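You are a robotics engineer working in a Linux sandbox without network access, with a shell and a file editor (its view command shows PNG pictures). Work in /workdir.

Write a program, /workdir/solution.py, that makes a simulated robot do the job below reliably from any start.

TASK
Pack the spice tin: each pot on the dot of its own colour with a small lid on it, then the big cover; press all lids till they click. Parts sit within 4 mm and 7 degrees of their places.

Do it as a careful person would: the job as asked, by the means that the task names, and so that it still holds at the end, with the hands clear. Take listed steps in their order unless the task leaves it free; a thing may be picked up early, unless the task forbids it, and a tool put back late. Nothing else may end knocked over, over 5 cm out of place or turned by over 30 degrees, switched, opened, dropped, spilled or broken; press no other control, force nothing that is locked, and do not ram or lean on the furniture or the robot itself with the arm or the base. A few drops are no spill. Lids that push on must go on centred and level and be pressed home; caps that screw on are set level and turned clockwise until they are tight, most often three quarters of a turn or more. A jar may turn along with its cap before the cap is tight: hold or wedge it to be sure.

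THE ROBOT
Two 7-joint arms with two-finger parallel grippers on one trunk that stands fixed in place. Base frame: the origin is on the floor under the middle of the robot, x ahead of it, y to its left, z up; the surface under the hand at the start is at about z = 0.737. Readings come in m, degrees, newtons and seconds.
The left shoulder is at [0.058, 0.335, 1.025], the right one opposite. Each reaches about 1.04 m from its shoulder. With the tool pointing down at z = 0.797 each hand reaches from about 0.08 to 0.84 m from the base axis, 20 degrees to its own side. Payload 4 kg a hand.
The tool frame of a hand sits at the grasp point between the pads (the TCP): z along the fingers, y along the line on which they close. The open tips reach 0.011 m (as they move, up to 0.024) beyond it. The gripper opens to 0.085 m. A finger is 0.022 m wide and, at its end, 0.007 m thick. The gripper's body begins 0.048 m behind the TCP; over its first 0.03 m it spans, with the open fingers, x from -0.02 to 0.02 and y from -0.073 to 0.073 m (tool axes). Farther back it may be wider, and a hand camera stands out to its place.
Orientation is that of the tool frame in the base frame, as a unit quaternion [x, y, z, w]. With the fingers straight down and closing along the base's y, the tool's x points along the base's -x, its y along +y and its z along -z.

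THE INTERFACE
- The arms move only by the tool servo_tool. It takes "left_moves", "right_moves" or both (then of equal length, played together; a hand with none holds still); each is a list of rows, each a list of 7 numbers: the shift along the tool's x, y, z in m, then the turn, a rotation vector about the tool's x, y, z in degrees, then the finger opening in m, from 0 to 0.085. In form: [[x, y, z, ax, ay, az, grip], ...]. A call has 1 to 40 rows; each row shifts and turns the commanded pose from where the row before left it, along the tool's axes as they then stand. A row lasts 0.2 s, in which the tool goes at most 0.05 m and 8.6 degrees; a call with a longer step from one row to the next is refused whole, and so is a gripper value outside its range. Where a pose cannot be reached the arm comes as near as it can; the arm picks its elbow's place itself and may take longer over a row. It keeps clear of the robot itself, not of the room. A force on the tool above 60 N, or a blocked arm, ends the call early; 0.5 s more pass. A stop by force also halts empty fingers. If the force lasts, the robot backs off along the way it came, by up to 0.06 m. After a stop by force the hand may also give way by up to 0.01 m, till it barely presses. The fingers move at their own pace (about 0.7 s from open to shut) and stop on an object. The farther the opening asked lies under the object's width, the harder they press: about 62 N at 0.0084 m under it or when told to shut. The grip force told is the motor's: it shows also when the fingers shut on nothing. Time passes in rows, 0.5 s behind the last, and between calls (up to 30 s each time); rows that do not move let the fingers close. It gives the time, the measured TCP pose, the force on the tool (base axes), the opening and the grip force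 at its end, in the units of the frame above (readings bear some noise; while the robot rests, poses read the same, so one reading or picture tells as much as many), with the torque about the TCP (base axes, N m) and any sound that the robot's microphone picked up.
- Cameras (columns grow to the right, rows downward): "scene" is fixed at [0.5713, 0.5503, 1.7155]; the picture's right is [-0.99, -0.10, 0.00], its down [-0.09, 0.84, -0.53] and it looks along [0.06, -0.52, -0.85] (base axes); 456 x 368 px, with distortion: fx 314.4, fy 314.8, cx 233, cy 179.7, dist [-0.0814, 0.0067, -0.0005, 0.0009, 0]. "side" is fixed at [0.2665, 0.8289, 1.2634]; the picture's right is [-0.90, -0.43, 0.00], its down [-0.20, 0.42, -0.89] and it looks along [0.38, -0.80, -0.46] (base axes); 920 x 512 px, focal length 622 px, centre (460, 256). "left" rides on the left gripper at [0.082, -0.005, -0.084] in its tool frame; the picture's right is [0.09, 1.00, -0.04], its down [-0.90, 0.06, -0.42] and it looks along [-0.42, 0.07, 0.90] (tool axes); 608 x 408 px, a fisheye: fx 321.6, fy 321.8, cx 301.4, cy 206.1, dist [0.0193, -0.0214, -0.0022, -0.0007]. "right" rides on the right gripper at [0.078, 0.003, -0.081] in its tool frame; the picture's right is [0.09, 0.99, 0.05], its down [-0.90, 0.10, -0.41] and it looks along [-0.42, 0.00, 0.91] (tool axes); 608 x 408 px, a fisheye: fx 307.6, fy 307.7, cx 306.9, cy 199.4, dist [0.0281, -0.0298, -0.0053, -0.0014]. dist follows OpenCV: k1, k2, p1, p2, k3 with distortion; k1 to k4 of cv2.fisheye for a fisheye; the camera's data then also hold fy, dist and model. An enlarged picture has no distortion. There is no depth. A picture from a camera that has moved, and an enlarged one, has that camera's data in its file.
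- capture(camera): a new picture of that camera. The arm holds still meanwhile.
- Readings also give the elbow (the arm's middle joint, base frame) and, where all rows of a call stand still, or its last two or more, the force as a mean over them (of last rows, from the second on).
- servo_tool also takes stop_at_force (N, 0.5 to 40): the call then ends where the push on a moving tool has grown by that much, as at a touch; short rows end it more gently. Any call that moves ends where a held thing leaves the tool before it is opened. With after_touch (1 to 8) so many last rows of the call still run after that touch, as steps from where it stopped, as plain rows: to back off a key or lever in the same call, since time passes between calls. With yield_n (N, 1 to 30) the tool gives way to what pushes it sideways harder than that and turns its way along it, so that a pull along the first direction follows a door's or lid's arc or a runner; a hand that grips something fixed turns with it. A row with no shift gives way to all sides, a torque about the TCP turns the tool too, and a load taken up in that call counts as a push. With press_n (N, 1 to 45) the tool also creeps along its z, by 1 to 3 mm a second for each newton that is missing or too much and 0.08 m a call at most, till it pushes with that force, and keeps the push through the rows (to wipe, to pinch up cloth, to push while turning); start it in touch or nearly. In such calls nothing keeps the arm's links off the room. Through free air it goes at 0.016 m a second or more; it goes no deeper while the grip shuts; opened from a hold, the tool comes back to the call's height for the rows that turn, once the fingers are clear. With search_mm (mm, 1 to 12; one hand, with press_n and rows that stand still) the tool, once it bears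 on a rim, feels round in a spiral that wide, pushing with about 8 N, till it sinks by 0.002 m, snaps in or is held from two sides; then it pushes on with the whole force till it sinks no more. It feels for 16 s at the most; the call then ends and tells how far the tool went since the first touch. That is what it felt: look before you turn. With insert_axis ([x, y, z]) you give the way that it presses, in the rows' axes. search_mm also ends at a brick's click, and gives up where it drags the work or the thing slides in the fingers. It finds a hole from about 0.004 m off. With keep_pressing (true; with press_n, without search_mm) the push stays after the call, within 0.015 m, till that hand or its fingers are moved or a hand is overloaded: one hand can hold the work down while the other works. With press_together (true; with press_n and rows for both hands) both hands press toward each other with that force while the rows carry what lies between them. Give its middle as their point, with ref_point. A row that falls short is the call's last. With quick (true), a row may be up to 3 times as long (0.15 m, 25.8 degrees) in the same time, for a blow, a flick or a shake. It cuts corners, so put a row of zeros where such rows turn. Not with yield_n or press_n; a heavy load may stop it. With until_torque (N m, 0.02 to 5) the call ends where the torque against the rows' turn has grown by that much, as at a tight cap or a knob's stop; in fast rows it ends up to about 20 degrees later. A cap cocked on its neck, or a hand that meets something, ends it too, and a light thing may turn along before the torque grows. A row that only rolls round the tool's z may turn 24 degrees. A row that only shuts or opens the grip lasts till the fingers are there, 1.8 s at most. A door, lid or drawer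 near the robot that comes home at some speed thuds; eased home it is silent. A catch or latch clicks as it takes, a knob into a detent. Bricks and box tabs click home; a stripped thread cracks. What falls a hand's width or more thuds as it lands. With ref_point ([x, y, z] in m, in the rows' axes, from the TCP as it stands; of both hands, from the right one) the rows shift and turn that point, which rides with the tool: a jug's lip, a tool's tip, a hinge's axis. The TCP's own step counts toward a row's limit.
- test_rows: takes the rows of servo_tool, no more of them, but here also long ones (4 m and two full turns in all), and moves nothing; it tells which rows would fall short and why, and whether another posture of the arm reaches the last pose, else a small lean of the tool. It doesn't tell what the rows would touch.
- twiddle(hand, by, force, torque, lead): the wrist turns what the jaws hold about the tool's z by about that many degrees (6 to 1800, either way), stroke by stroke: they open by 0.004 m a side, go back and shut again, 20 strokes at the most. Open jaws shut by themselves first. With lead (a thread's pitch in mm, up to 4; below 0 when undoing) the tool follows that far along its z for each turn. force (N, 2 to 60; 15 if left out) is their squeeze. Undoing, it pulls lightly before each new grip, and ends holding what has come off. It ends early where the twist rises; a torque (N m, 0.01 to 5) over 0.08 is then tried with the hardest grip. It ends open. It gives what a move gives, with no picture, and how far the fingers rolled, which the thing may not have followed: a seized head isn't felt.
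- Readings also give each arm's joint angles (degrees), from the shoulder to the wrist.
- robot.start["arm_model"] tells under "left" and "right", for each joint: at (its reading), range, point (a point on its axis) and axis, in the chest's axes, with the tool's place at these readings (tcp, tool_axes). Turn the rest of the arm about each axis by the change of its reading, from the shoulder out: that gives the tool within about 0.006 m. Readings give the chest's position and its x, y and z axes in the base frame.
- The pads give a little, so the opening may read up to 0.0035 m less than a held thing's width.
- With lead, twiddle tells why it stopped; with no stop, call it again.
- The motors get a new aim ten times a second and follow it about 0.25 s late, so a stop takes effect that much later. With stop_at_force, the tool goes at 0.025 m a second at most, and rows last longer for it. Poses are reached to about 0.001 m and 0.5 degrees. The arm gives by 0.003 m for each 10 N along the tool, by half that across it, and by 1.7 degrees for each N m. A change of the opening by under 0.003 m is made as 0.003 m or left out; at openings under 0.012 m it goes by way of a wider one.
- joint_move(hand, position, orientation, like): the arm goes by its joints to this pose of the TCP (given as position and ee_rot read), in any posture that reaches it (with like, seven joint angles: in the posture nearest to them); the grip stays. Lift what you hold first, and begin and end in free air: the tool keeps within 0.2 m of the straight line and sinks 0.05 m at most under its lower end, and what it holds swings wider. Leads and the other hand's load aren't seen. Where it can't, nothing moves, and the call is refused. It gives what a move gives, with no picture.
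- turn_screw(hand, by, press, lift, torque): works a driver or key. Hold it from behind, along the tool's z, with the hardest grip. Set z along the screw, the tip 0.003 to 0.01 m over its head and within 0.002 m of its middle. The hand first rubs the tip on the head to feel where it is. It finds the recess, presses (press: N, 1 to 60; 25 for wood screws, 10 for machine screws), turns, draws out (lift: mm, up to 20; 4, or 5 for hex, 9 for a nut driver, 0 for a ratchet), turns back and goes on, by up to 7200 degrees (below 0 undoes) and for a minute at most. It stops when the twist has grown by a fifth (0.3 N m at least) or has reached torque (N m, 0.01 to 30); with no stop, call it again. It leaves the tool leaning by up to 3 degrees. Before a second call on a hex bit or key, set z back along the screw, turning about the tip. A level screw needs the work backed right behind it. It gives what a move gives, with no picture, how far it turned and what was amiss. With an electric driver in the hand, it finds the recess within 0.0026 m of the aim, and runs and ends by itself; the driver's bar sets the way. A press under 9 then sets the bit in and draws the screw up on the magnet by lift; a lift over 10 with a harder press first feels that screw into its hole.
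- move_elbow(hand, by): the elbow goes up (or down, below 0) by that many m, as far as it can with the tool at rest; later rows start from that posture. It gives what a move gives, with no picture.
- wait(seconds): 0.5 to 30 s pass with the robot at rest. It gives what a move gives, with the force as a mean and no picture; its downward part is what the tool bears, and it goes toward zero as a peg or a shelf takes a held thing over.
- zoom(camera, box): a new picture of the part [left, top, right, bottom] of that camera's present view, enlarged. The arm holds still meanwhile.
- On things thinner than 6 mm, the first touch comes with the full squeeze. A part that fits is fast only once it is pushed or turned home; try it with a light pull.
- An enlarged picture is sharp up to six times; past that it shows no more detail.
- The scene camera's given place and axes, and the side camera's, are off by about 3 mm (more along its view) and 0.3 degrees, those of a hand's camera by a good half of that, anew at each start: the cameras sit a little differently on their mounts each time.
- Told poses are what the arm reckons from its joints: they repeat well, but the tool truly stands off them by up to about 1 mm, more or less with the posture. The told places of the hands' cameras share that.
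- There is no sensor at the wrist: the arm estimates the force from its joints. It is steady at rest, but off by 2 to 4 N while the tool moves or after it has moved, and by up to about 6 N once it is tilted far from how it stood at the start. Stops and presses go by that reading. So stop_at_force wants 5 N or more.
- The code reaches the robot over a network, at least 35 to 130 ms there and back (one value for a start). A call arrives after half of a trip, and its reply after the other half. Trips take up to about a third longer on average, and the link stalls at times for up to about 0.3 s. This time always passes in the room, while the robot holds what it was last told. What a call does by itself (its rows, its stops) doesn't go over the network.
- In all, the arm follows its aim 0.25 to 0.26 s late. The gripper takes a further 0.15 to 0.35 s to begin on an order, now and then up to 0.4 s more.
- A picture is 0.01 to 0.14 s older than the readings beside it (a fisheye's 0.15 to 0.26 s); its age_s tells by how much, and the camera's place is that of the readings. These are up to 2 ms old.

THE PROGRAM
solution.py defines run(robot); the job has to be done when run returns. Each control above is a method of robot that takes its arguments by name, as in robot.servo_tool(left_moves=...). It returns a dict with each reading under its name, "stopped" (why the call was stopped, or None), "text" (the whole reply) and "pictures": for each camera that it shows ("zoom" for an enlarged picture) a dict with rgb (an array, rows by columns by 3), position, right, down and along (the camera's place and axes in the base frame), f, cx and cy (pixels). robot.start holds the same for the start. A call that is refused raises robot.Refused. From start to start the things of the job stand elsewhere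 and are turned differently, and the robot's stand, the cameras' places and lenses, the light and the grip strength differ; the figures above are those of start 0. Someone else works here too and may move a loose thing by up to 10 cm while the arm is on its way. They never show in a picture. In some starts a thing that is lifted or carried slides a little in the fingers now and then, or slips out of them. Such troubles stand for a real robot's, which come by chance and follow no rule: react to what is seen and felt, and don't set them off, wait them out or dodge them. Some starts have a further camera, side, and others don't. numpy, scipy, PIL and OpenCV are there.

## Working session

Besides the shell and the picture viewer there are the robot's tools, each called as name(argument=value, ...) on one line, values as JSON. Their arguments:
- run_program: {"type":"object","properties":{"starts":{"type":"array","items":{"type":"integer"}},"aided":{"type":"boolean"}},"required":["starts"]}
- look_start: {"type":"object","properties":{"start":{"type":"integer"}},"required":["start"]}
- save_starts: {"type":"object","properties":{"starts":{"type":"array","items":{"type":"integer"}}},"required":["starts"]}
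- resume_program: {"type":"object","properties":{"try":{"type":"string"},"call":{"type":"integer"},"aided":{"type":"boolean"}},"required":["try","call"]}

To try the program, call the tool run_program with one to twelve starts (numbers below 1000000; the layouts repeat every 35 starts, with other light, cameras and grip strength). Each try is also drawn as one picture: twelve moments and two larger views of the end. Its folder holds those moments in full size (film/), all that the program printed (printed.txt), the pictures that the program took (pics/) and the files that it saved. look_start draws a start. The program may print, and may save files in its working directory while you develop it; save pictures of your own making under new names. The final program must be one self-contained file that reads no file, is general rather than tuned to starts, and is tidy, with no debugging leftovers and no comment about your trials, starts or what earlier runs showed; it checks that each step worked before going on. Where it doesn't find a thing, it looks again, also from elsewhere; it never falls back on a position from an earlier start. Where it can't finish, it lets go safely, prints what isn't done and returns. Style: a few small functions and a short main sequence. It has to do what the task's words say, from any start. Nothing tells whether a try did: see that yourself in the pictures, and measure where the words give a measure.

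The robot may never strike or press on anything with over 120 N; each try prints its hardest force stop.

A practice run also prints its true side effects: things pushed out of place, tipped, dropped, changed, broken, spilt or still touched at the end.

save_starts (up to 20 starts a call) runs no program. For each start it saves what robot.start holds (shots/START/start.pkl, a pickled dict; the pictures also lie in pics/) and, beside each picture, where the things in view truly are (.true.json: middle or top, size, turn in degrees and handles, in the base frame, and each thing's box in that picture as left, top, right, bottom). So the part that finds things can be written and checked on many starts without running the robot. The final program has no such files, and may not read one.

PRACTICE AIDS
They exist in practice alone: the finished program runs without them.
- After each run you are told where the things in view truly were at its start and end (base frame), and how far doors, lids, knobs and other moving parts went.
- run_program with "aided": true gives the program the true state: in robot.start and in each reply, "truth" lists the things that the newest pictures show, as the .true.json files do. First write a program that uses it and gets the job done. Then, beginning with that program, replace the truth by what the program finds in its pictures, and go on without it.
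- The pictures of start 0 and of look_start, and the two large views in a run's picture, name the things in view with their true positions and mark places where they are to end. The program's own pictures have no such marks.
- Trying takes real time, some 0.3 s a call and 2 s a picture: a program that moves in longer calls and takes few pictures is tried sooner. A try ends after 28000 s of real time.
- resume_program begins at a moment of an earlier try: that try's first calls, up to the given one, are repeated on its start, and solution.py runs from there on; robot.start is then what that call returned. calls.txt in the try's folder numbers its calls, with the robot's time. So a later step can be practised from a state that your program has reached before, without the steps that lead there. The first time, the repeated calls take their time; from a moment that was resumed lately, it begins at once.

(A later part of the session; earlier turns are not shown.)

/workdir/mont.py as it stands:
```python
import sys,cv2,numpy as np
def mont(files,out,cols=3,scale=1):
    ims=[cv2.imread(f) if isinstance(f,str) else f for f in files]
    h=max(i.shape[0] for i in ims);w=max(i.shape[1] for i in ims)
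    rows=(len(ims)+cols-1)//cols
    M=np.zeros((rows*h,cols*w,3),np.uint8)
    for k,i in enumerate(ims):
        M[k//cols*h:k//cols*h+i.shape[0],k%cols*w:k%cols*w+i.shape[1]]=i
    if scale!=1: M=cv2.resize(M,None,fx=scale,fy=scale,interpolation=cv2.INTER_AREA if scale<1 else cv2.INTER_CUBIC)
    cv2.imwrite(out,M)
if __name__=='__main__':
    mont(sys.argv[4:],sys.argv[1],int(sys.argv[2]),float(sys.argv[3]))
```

run_program(starts=[0], aided=true)

```text
start 0: the program ran to its end; ended at 27 s after 25 calls; force stops 0; side effects: none; picture: runs/003_start0/film.png
truly, at the start (base frame, m): spice tin middle [0.671, -0.038, 0.768], turned -118.0 degrees; turmeric pot middle [0.569, 0.298, 0.76], turned -92.0 degrees; chilli pot middle [0.748, 0.269, 0.76], turned 177.0 degrees; coriander pot middle [0.76, 0.16, 0.76], turned 92.0 degrees; mustard pot middle [0.65, 0.295, 0.76], turned -56.0 degrees; salt pot middle [0.69, 0.163, 0.76], turned 132.0 degrees; cumin pot middle [0.684, 0.383, 0.76], turned 179.0 degrees; lentil pot middle [0.561, 0.166, 0.76], turned -84.0 degrees; pot lid middle [0.582, 0.383, 0.751], turned -134.0 degrees; pot lid middle [0.793, 0.356, 0.751], turned 142.0 degrees; pot lid middle [0.564, -0.245, 0.751], turned -166.0 degrees; pot lid middle [0.569, -0.322, 0.751], turned -132.0 degrees; pot lid middle [0.597, -0.411, 0.751], turned 66.0 degrees; pot lid middle [0.644, -0.202, 0.751], turned 64.0 degrees; pot lid middle [0.724, -0.187, 0.751], turned 84.0 degrees; tin cover middle [0.714, -0.336, 0.759], turned -66.0 degrees
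truly, at the end (base frame, m): spice tin middle [0.671, -0.038, 0.768], turned -118.0 degrees; turmeric pot middle [0.569, 0.298, 0.76], turned -92.0 degrees; chilli pot middle [0.748, 0.269, 0.76], turned 177.0 degrees; coriander pot middle [0.76, 0.16, 0.76], turned 92.0 degrees; mustard pot middle [0.65, 0.295, 0.76], turned -56.0 degrees; salt pot middle [0.69, 0.163, 0.76], turned 132.0 degrees; cumin pot middle [0.684, 0.383, 0.76], turned 179.0 degrees; lentil pot middle [0.561, 0.166, 0.76], turned -84.0 degrees; pot lid middle [0.616, 0.374, 0.751], turned -132.0 degrees; pot lid middle [0.793, 0.356, 0.751], turned 142.0 degrees; pot lid middle [0.564, -0.245, 0.751], turned -166.0 degrees; pot lid middle [0.569, -0.322, 0.751], turned -132.0 degrees; pot lid middle [0.597, -0.411, 0.751], turned 66.0 degrees; pot lid middle [0.644, -0.202, 0.751], turned 64.0 degrees; pot lid middle [0.724, -0.187, 0.751], turned 84.0 degrees; tin cover middle [0.714, -0.336, 0.759], turned -66.0 degrees
ow a turn about the tool's z of: [40.0, -330.0]
chest position: [0.0, -0.0, 1.025]
chest axes: [[1.0, 0.0, 0.0], [0.0, 1.0, 0.0], [0.0, 0.0, 1.0]]
{'position': array([ 0.5993, -0.0044,  1.0387]), 'right': array([-0.0916,  0.9957,  0.0179]), 'down': array([0.7653, 0.0589, 0.6409]), 'along': array([ 0.6372,  0.0725, -0.7673]), 'f': 360.9, 'cx': 306.8, 'cy': 227.6, 'age_s': 0.192}
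left t=5.9 p=[ 0.7017 -0.0076  0.9543] err=[-8.3 30.4 84.3] rerr=[ -0.23 -31.07   0.05] F=[2.1, 1.2, -0.8] T=[-0.03, 0.17, 0.06] w=0.0851 gf=0.0 stop=None pics=[] ['left hand out of reach, approached as far as the arm can: row 2 (row 2: joint 4 at its end (1 is at the shoulder); short by 0.02 m and 7.0 degrees)', "left joints allow a turn about the tool's z of: [20.0, -320.0]"]
left t=7.5 p=[ 0.6724 -0.0381  0.8617] err=[ 1.4 -0.1  1.7] rerr=[ 0.11 -0.46  0.  ] F=[2.2, 3.9, -1.1] T=[-0.57, 0.19, 0.1] w=0.0851 gf=0.3 stop=None pics=[] ["left joints allow a turn about the tool's z of: [30.0, -320.0]"]
left t=12.6 p=[0.671  0.1572 0.8849] err=[  0.  -92.8 -15.1] rerr=[-0.2  -8.9   0.16] F=[-0.9, 1.6, -3.1] T=[0.0, 0.14, -0.03] w=0.0851 gf=0.0 stop=None pics=[] ['left hand out of reach, approached as far as the arm can: row 5 (row 5: joint 4, 6 at its end (1 is at the shoulder); short by 0.011 m and 2.0 degrees)', "left joints allow a turn about the tool's z of: [10.0, -330.0]"]
left t=16.2 p=[0.5704 0.2967 0.82  ] err=[ 1.4 -1.3  0. ] rerr=[ 0.    0.23 -0.11] F=[0.1, 1.4, -2.0] T=[-0.2, -0.06, 0.07] w=0.0851 gf=0.1 stop=None pics=[] ["left joints allow a turn about the tool's z of: [50.0, -360.0]"]
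left t=17.6 p=[0.582  0.3836 0.7994] err=[ 0.   0.6 -0.6] rerr=[-0.11 -0.23  0.  ] F=[2.0, 0.5, -3.0] T=[0.13, 0.21, 0.14] w=0.0851 gf=0.1 stop=None pics=[] ["left joints allow a turn about the tool's z of: [40.0, -360.0]"]
left t=20.4 p=[0.5392 0.384  0.7897] err=[-0.8  1.  -0.3] rerr=[-0.06  0.09  0.22] F=[1.6, 1.4, -1.3] T=[0.02, 0.1, 0.18] w=0.0851 gf=0.1 stop=None pics=[] ["left joints allow a turn about the tool's z of: [160.0, -300.0]"]
right t=23.5 p=[ 0.66   -0.3379  0.8399] err=[ 0.  -1.9 -0.1] rerr=[0. 0. 0.] F=[-1.0, -0.4, 1.6] T=[-0.05, -0.14, -0.12] w=0.0851 gf=0.1 stop=None pics=[] ["right joints allow a turn about the tool's z of: [360.0, -20.0]"]
right t=26.9 p=[ 0.6001 -0.3357  0.7988] err=[ 0.1  0.3 -1.2] rerr=[-0.14  0.34  0.08] F=[-1.4, -0.3, 1.6] T=[-0.19, -0.35, 0.05] w=0.0851 gf=0.0 stop=None pics=[] ["right joints allow a turn about the tool's z of: [360.0, -80.0]"]
```

```bash
cd /workdir; ls runs/003_start0 runs/003_start0/pics; cat runs/003_start0/calls.txt; cut -c1-600 runs/003_start0/printed.txt | head -40
```

```text
runs/003_start0:
calls.txt
film
film.png
pics
printed.txt
solution.py

runs/003_start0/pics:
000_left.json
000_left.png
000_right.json
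000_right.png
000_scene.json
000_scene.png
000_side.json
000_side.png
001_zoom.json
001_zoom.png
002_zoom.json
002_zoom.png
003_zoom.json
003_zoom.png
006_left.json
006_left.png
007_zoom.json
007_zoom.png
010_left.json
010_left.png
011_zoom.json
011_zoom.png
013_left.json
013_left.png
016_left.json
016_left.png
018_left.json
018_left.png
021_left.json
021_left.png
022_zoom.json
022_zoom.png
024_left.json
024_left.png
027_right.json
027_right.png
029_right.json
029_right.png
1 0.1 s zoom
2 0.3 s zoom
3 0.4 s zoom
4 2.1 s servo_tool
5 4.2 s servo_tool
6 4.4 s capture
7 4.5 s zoom
8 5.9 s servo_tool
9 6.1 s capture
10 6.2 s zoom
11 7.5 s servo_tool
12 7.7 s capture
13 12.6 s servo_tool
14 12.7 s capture
15 16.2 s servo_tool
16 16.4 s capture
17 17.6 s servo_tool
18 17.7 s capture
19 17.9 s zoom
20 20.4 s servo_tool
21 20.6 s capture
22 23.5 s servo_tool
23 23.7 s capture
24 26.9 s servo_tool
25 27.1 s capture
[{'name': 'spice tin', 'centre': [0.671, -0.038, 0.768], 'size': [0.188, 0.188, 0.063], 'yaw': -118.0, 'tilt': 0, 'foot_top_z': [0.737, 0.8]}, {'name': 'turmeric pot', 'centre': [0.569, 0.298, 0.76], 'size': [0.054, 0.054, 0.038], 'yaw': -92.0, 'tilt': 0, 'foot_top_z': [0.741, 0.779]}, {'name': 'chilli pot', 'centre': [0.748, 0.269, 0.76], 'size': [0.054, 0.054, 0.038], 'yaw': 177.0, 'tilt': 0, 'foot_top_z': [0.741, 0.779]}, {'name': 'coriander pot', 'centre': [0.76, 0.16, 0.76], 'size': [0.054, 0.054, 0.038], 'yaw': 92.0, 'tilt': 0, 'foot_top_z': [0.741, 0.779]}, {'name': 'mustard pot', 'cent
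2.13 times; it has an f, cx and cy of its own dict_keys(['stopped', 'text', '2.13 times; it has an f, cx and cy of its own', 'truth', 'pictures']) {'position': array([0.2665, 0.8289, 1.2634]), 'right': array([-0.9029, -0.4299,  0.    ]), 'down': array([-0.1999,  0.4197, -0.8854]), 'along': array([ 0.3807, -0.7994, -0.4649]), 'f': 1325.8, 'cx': 790.7, 'cy': 418.1, 'age_s': 0.036}
right t=2.1 p=[ 0.4495 -0.3999  1.0002] err=[-0.5  0.1  0.2] rerr=[ 0.23 -0.11  0.11] F=[-0.9, 0.8, 1.0] T=[-0.2, -0.16, -0.12] w=0.0851 gf=0.1 stop=None pics=[] ["right joints allow a turn about the tool's z of: [360.0, -50.0]"]
left t=4.2 p=[ 6.995e-01 -2.000e-04  9.793e-01] err=[-0.5 -0.2 -0.7] rerr=[0.34 0.52 0.04] F=[0.9, 2.6, -4.4] T=[-0.29, -0.13, -0.08] w=0.0851 gf=0.0 stop=None pics=[] ["left joints allow a turn about the tool's z of: [40.0, -330.0]"]
t: 4.2
left_position: [0.6995, -0.0002, 0.9793]
left_ee_rot: [0.0, 0.992, 0.003, 0.126]
left_force: [0.9, 2.6, -4.4]
left_torque: [-0.29, -0.13, -0.08]
left_grip_width: 0.0851
left_grip_force: 0.0
left_joint angles: [20.4, 57.7, -40.4, 34.7, 43.2, 83.5, 137.6]
left_elbow: [0.394, 0.2131, 1.2529]
right_position: [0.4495, -0.3999, 1.0]
right_ee_rot: [-0.001, 1.0, -0.001, 0.0]
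right_force: [-0.5, 0.7, 1.4]
right_torque: [-0.14, -0.11, 0.0]
right_grip_width: 0.0851
right_grip_force: 0.1
right_joint angles: [-52.3, 25.2, -60.1, 97.0, 23.0, 71.3, 167.0]
right_elbow: [0.1601, -0.4729, 1.408]
left joints allow a turn about the tool's z of: [40.0, -330.0]
chest position: [0.0, -0.0, 1.025]
chest axes: [[1.0, 0.0, 0.0], [0.0, 1.0, 0.0], [0.0, 0.0, 1.0]]
{'position': array([ 0.5993, -0.0044,  1.0387]), 'right': array([-0.0916,  0.9957,  0.0179]), 'down': array([0.7653, 0.0589, 0.6409]), 'along': array([ 0.6372,  0.0725, -0.7673]), 'f': 360.9, 'cx': 306.8, 'cy': 227.6, 'age_s': 0.192}
left t=5.9 p=[ 0.7017 -0.0076  0.9543] err=[-8.3 30.4 84.3] rerr=[ -0.23 -31.07   0.05] F=[2.1, 1.2, -0.8] T=[-0.03, 0.17, 0.06] w=0.0851 gf=0.0 stop=None pics=[] ['left hand out of reach, approached as far as the arm can: row 2 (row 2: joint 4 at its end (1 is at the shoulder); short by 0.02 m and 7.0 degrees)', "left joints allow a turn about the tool's z of: [20.0, -320.0]"]
left t=7.5 p=[ 0.6724 -0.0381  0.8617] err=[ 1.4 -0.1  1.7] rerr=[ 0.11 -0.46  0.  ] F=[2.2, 3.9, -1.1] T=[-0.57, 0.19, 0.1] w=0.0851 gf=0.3 stop=None pics=[] ["left joints allow a turn about the tool's z of: [30.0, -320.0]"]
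left t=12.6 p=[0.671  0.1572 0.8849] err=[  0.  -92.8 -15.1] rerr=[-0.2  -8.9   0.16] F=[-0.9, 1.6, -3.1] T=[0.0, 0.14, -0.03] w=0.0851 gf=0.0 stop=None pics=[] ['left hand out of reach, approached as far as the arm can: row 5 (row 5: joint 4, 6 at its end (1 is at the shoulder); short by 0.011 m and 2.0 degrees)', "left joints allow a turn about the tool's z of: [10.0, -330.0]"]
left t=16.2 p=[0.5704 0.2967 0.82  ] err=[ 1.4 -1.3  0. ] rerr=[ 0.    0.23 -0.11] F=[0.1, 1.4, -2.0] T=[-0.2, -0.06, 0.07] w=0.0851 gf=0.1 stop=None pics=[] ["left joints allow a turn about the tool's z of: [50.0, -360.0]"]
left t=17.6 p=[0.582  0.3836 0.7994] err=[ 0.   0.6 -0.6] rerr=[-0.11 -0.23  0.  ] F=[2.0, 0.5, -3.0] T=[0.13, 0.21, 0.14] w=0.0851 gf=0.1 stop=None pics=[] ["left joints allow a turn about the tool's z of: [40.0, -360.0]"]
left t=20.4 p=[0.5392 0.384  0.7897] err=[-0.8  1.  -0.3] rerr=[-0.06  0.09  0.22] F=[1.6, 1.4, -1.3] T=[0.02, 0.1, 0.18] w=0.0851 gf=0.1 stop=None pics=[] ["left joints allow a turn about the tool's z of: [160.0, -300.0]"]
right t=23.5 p=[ 0.66   -0.3379  0.8399] err=[ 0.  -1.9 -0.1] rerr=[0. 0. 0.] F=[-1.0, -0.4, 1.6] T=[-0.05, -0.14, -0.12] w=0.0851 gf=0.1 stop=None pics=[] ["right joints allow a turn about the tool's z of: [360.0, -20.0]"]
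right t=26.9 p=[ 0.6001 -0.3357  0.7988] err=[ 0.1  0.3 -1.2] rerr=[-0.14  0.34  0.08] F=[-1.4, -0.3, 1.6] T=[-0.19, -0.35, 0.05] w=0.0851 gf=0.0 stop=None pics=[] ["right joints allow a turn about the tool's z of: [360.0, -80.0]"]
```

View /workdir/runs/003_start0/film.png

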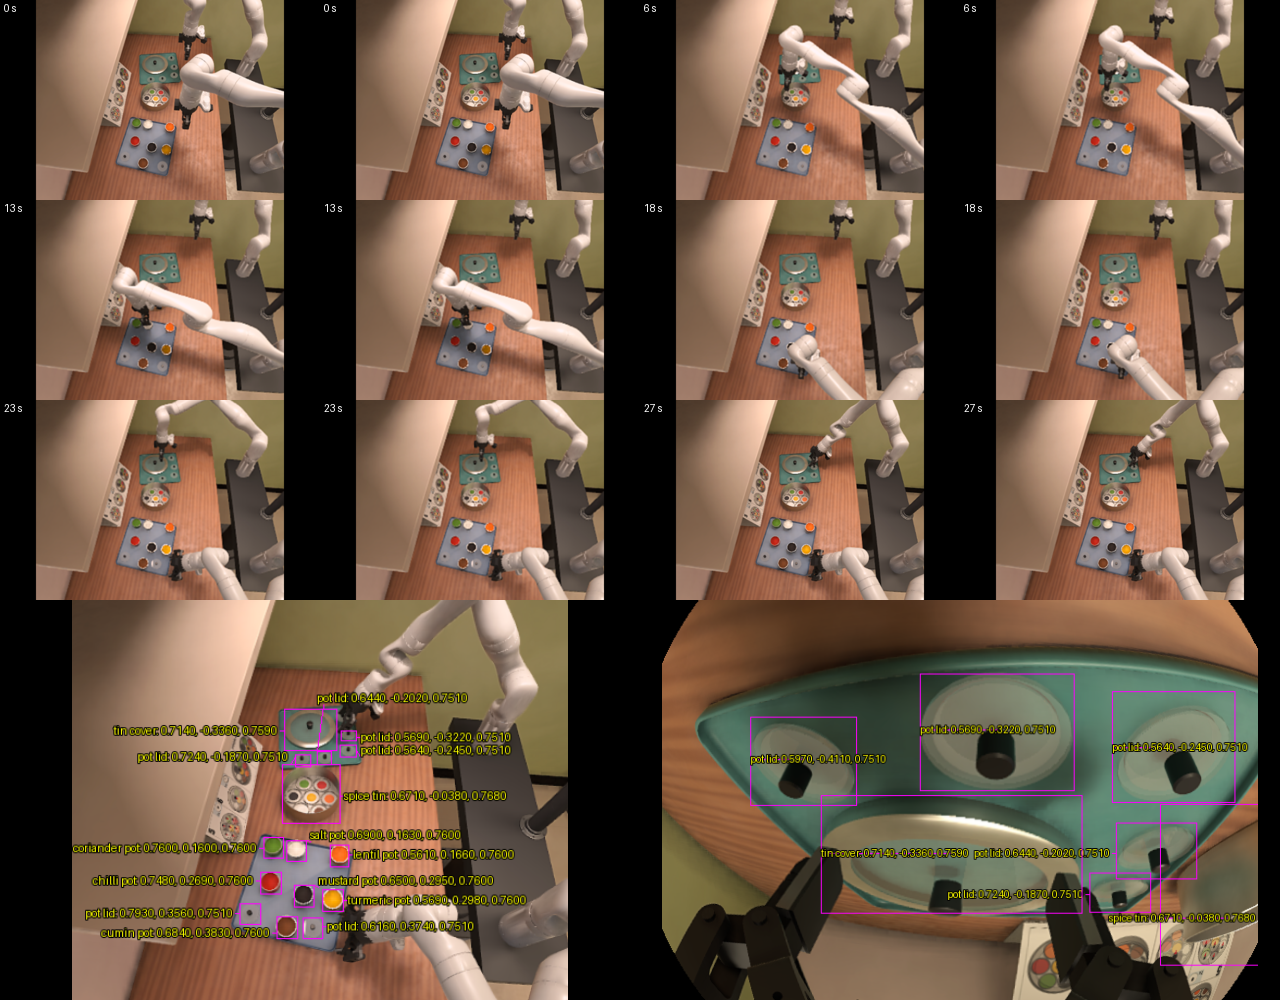

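```bash
cd /workdir; P=runs/003_start0/pics; python3 -c "
import cv2
from mont import mont
P='$P/'
mont([cv2.imread(P+'001_zoom.png'),cv2.imread(P+'007_zoom.png')[::-1,::-1],P+'002_zoom.png',P+'003_zoom.png'],'v/a.png',2)
mont([P+x for x in ['006_left.png','010_left.png','011_zoom.png','013_left.png','016_left.png','018_left.png']],'v/b.png',3)
mont([P+x for x in ['021_left.png','022_zoom.png','024_left.png','027_right.png','029_right.png']],'v/c.png',3)
"
```

```text
(no output)
```

View /workdir/v/a.png

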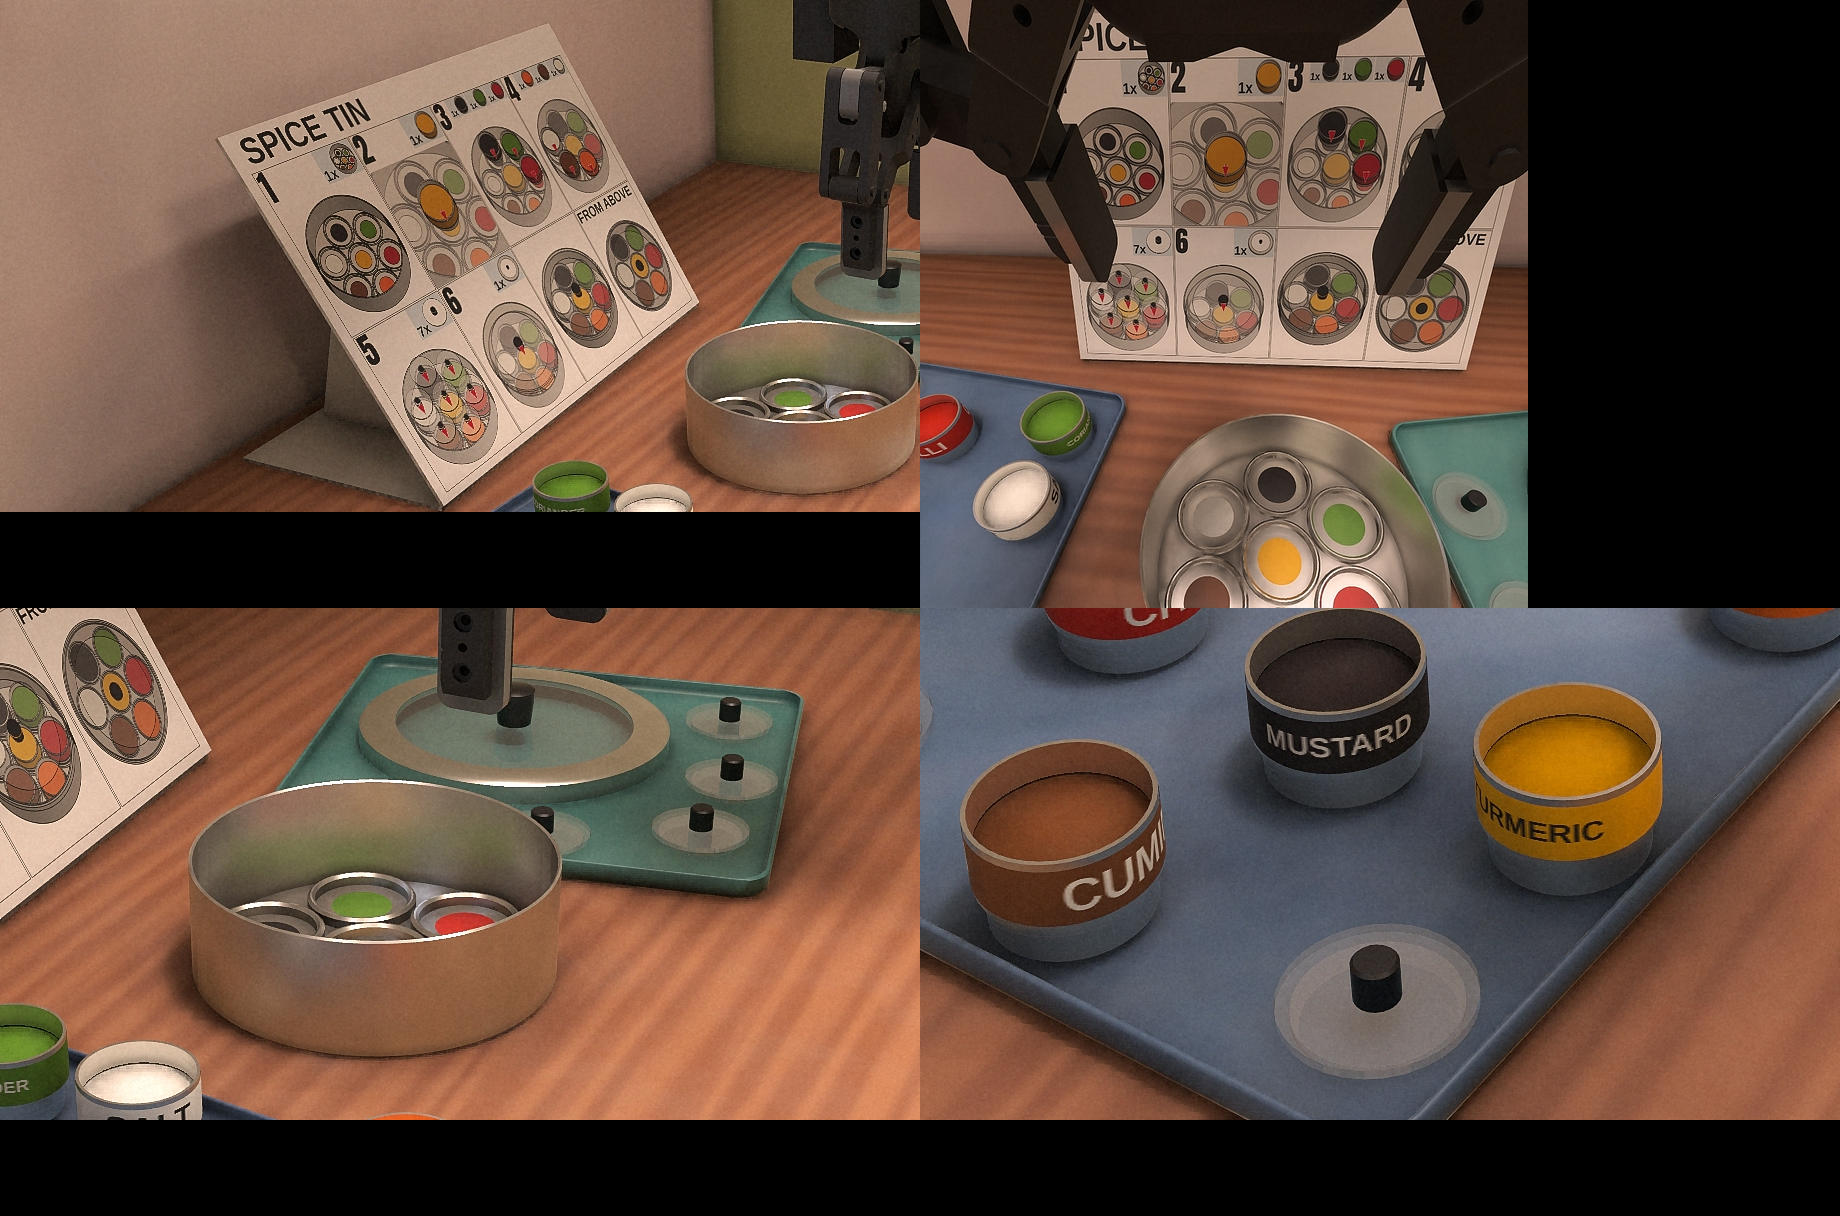

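View /workdir/v/b.png

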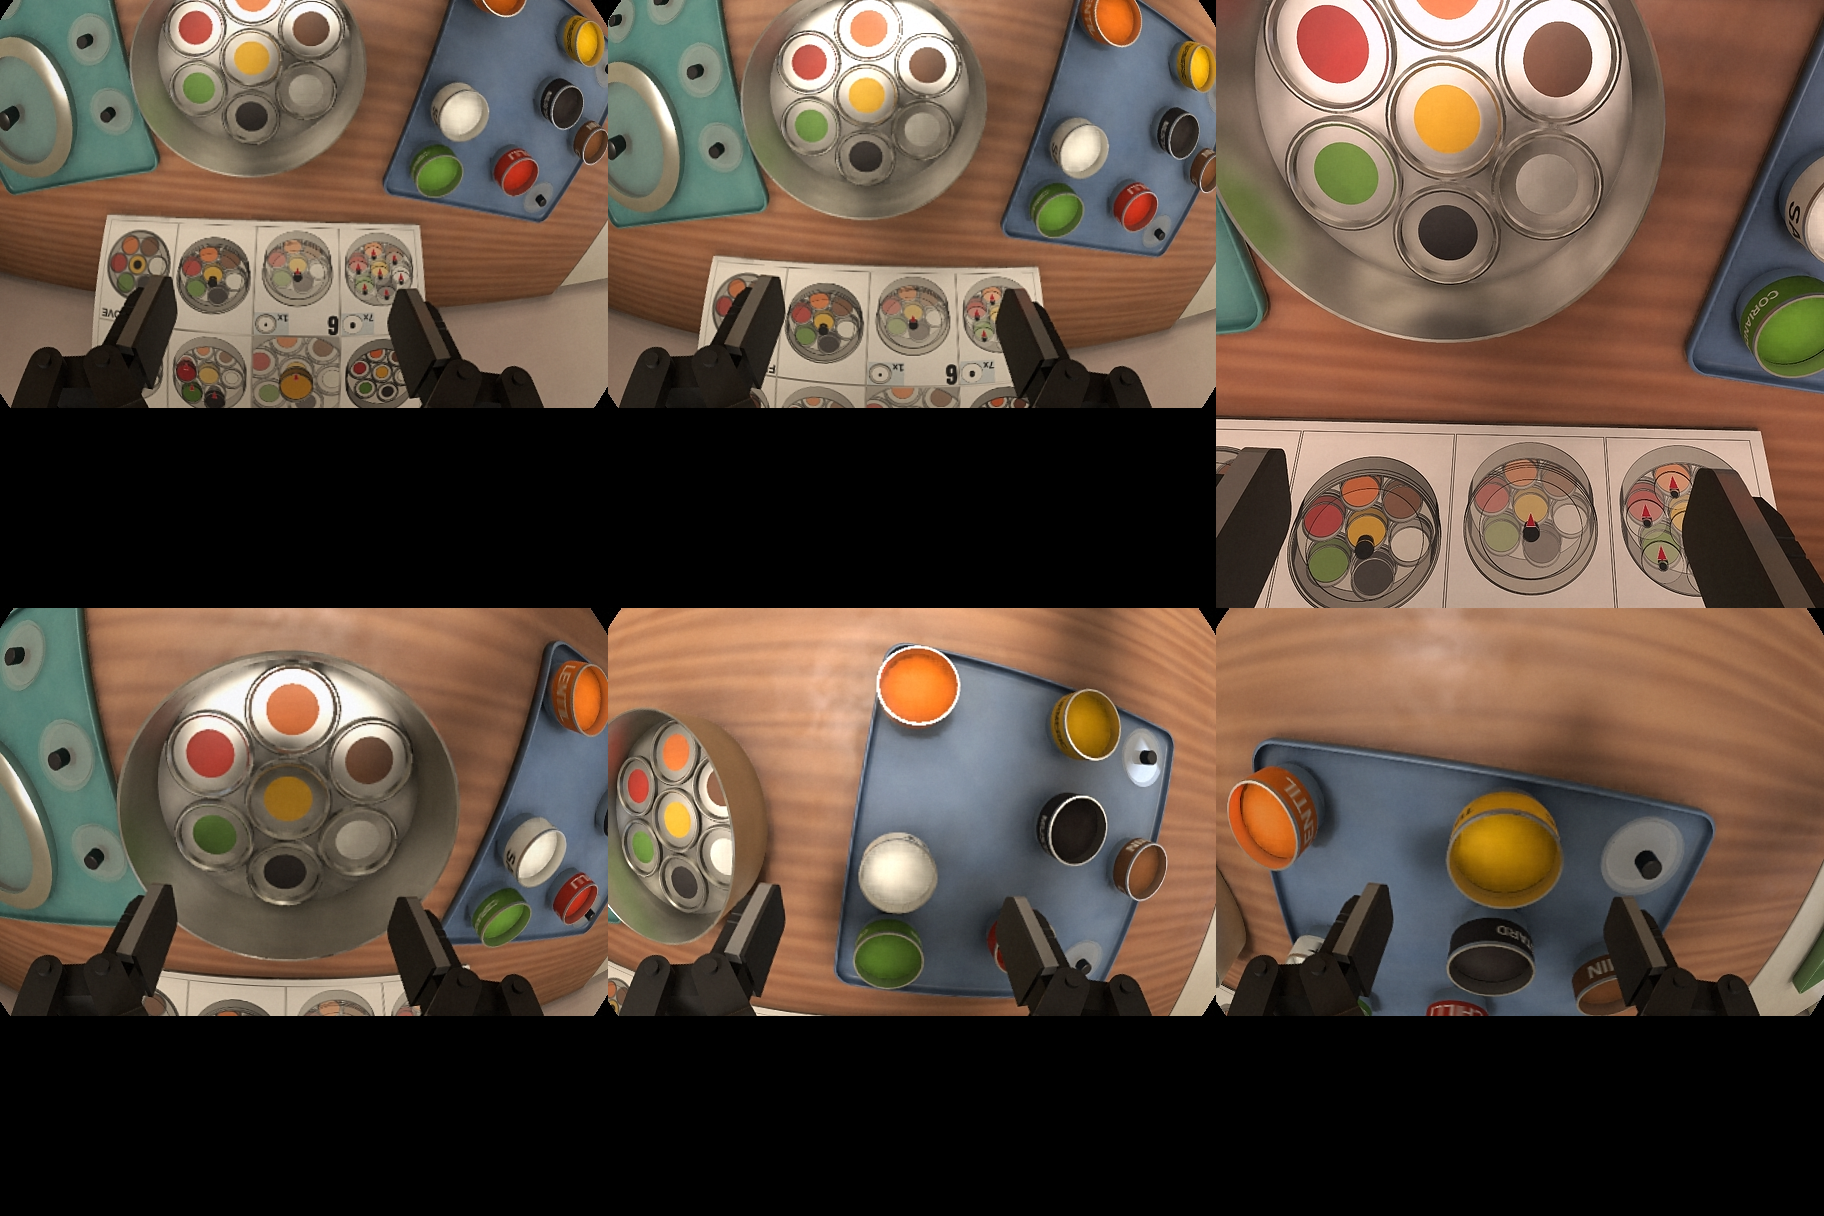

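View /workdir/v/c.png

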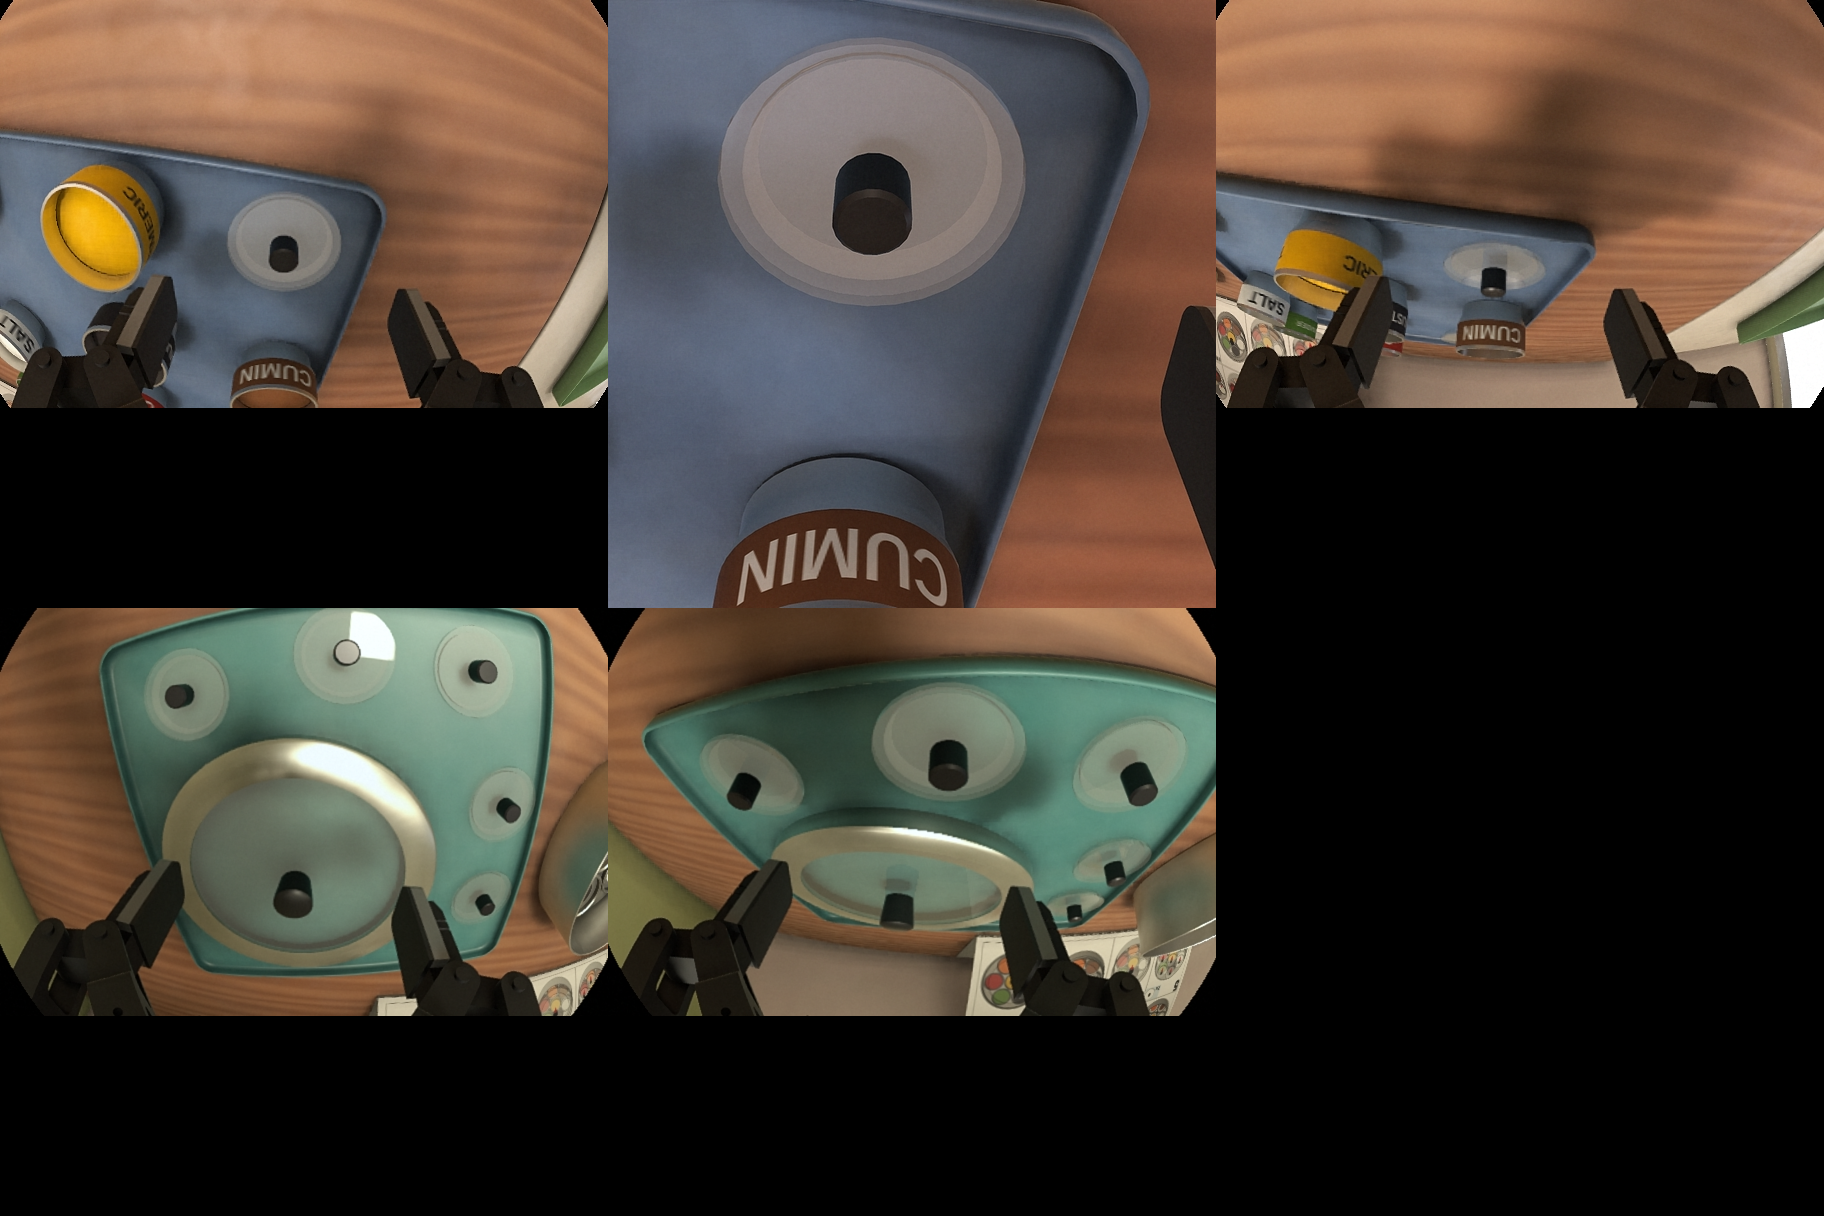

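```bash
cd /workdir; cat > cam.py <<'E'
import numpy as np, cv2, json
def load(p):
    d=json.load(open(p+'.json'));d['rgb']=cv2.imread(p+'.png')[:,:,::-1].copy();return d
def project(pic,P):
    q=(np.asarray(P,float)-np.array(pic['position']))@np.array([pic['right'],pic['down'],pic['along']]).T
    x,y,z=q[...,0],q[...,1],q[...,2]
    if pic.get('model')=='fisheye':
        r=np.hypot(x,y)+1e-12;t=np.arctan2(r,z);k=pic['dist']
        g=t*(1+t**2*(k[0]+t**2*(k[1]+t**2*(k[2]+t**2*k[3]))))/r
        g=np.where(t>1.25,1e4,g)
    else:
        g=1/np.maximum(z,1e-6)
        if pic.get('model')=='radial':
            r2=(x*x+y*y)*g*g;k=pic['dist'];g=g*(1+k[0]*r2+k[1]*r2*r2)
    return np.stack([pic['cx']+pic['f']*x*g,pic['cy']+pic.get('fy',pic['f'])*y*g],-1)
def rect(pic,c,z,half,res,off=-0.5):
    n=int(round(2*half/res));a=(np.arange(n)-(n-1)/2)*res
    X,Y=np.meshgrid(c[0]-a,c[1]-a,indexing='ij')
    uv=(project(pic,np.stack([X,Y,np.full_like(X,z)],-1))+off).astype(np.float32)
    return cv2.remap(pic['rgb'],uv[...,0],uv[...,1],cv2.INTER_CUBIC)
def circ(c,r,n=72):
    a=np.arange(n)*2*np.pi/n
    return np.array(c)+r*np.stack([np.cos(a),np.sin(a),0*a],-1)
def draw(im,pic,c,r,col=(0,255,0),k=1):
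    for u in project(pic,circ(c,r)): cv2.circle(im,(int(round(u[0]*k-.5)),int(round(u[1]*k-.5))),1,col,-1)
E
python3 -c "
from cam import *
from mont import mont
P='runs/003_start0/pics/'
a=load(P+'011_zoom');b=load(P+'013_left')
mont([rect(p,[.671,-.038],z,.1,.00025)[:,:,::-1] for p,z in((a,.740),(b,.740),(a,.800),(b,.800))],'v/a.png',2)
import json
for s in range(35):
    print(s,[t['yaw'] for t in json.load(open(f'shots/{s}/pics/000_left.true.json'))['things'] if t['name']=='spice tin'],end=' ')
"
```

```text
0 [-118.0] 1 [-154.0] 2 [-100.0] 3 [-78.0] 4 [-98.0] 5 [171.0] 6 [111.0] 7 [-92.0] 8 [-94.0] 9 [-177.0] 10 [-85.0] 11 [76.0] 12 [-22.0] 13 [-81.0] 14 [-104.0] 15 [-82.0] 16 [-96.0] 17 [-176.0] 18 [-155.0] 19 [-115.0] 20 [-19.0] 21 [-99.0] 22 [-112.0] 23 [-93.0] 24 [106.0] 25 [-117.0] 26 [-89.0] 27 [-168.0] 28 [11.0] 29 [-78.0] 30 [-67.0] 31 [-97.0] 32 [-99.0] 33 [-74.0] 34 [-90.0] 
```

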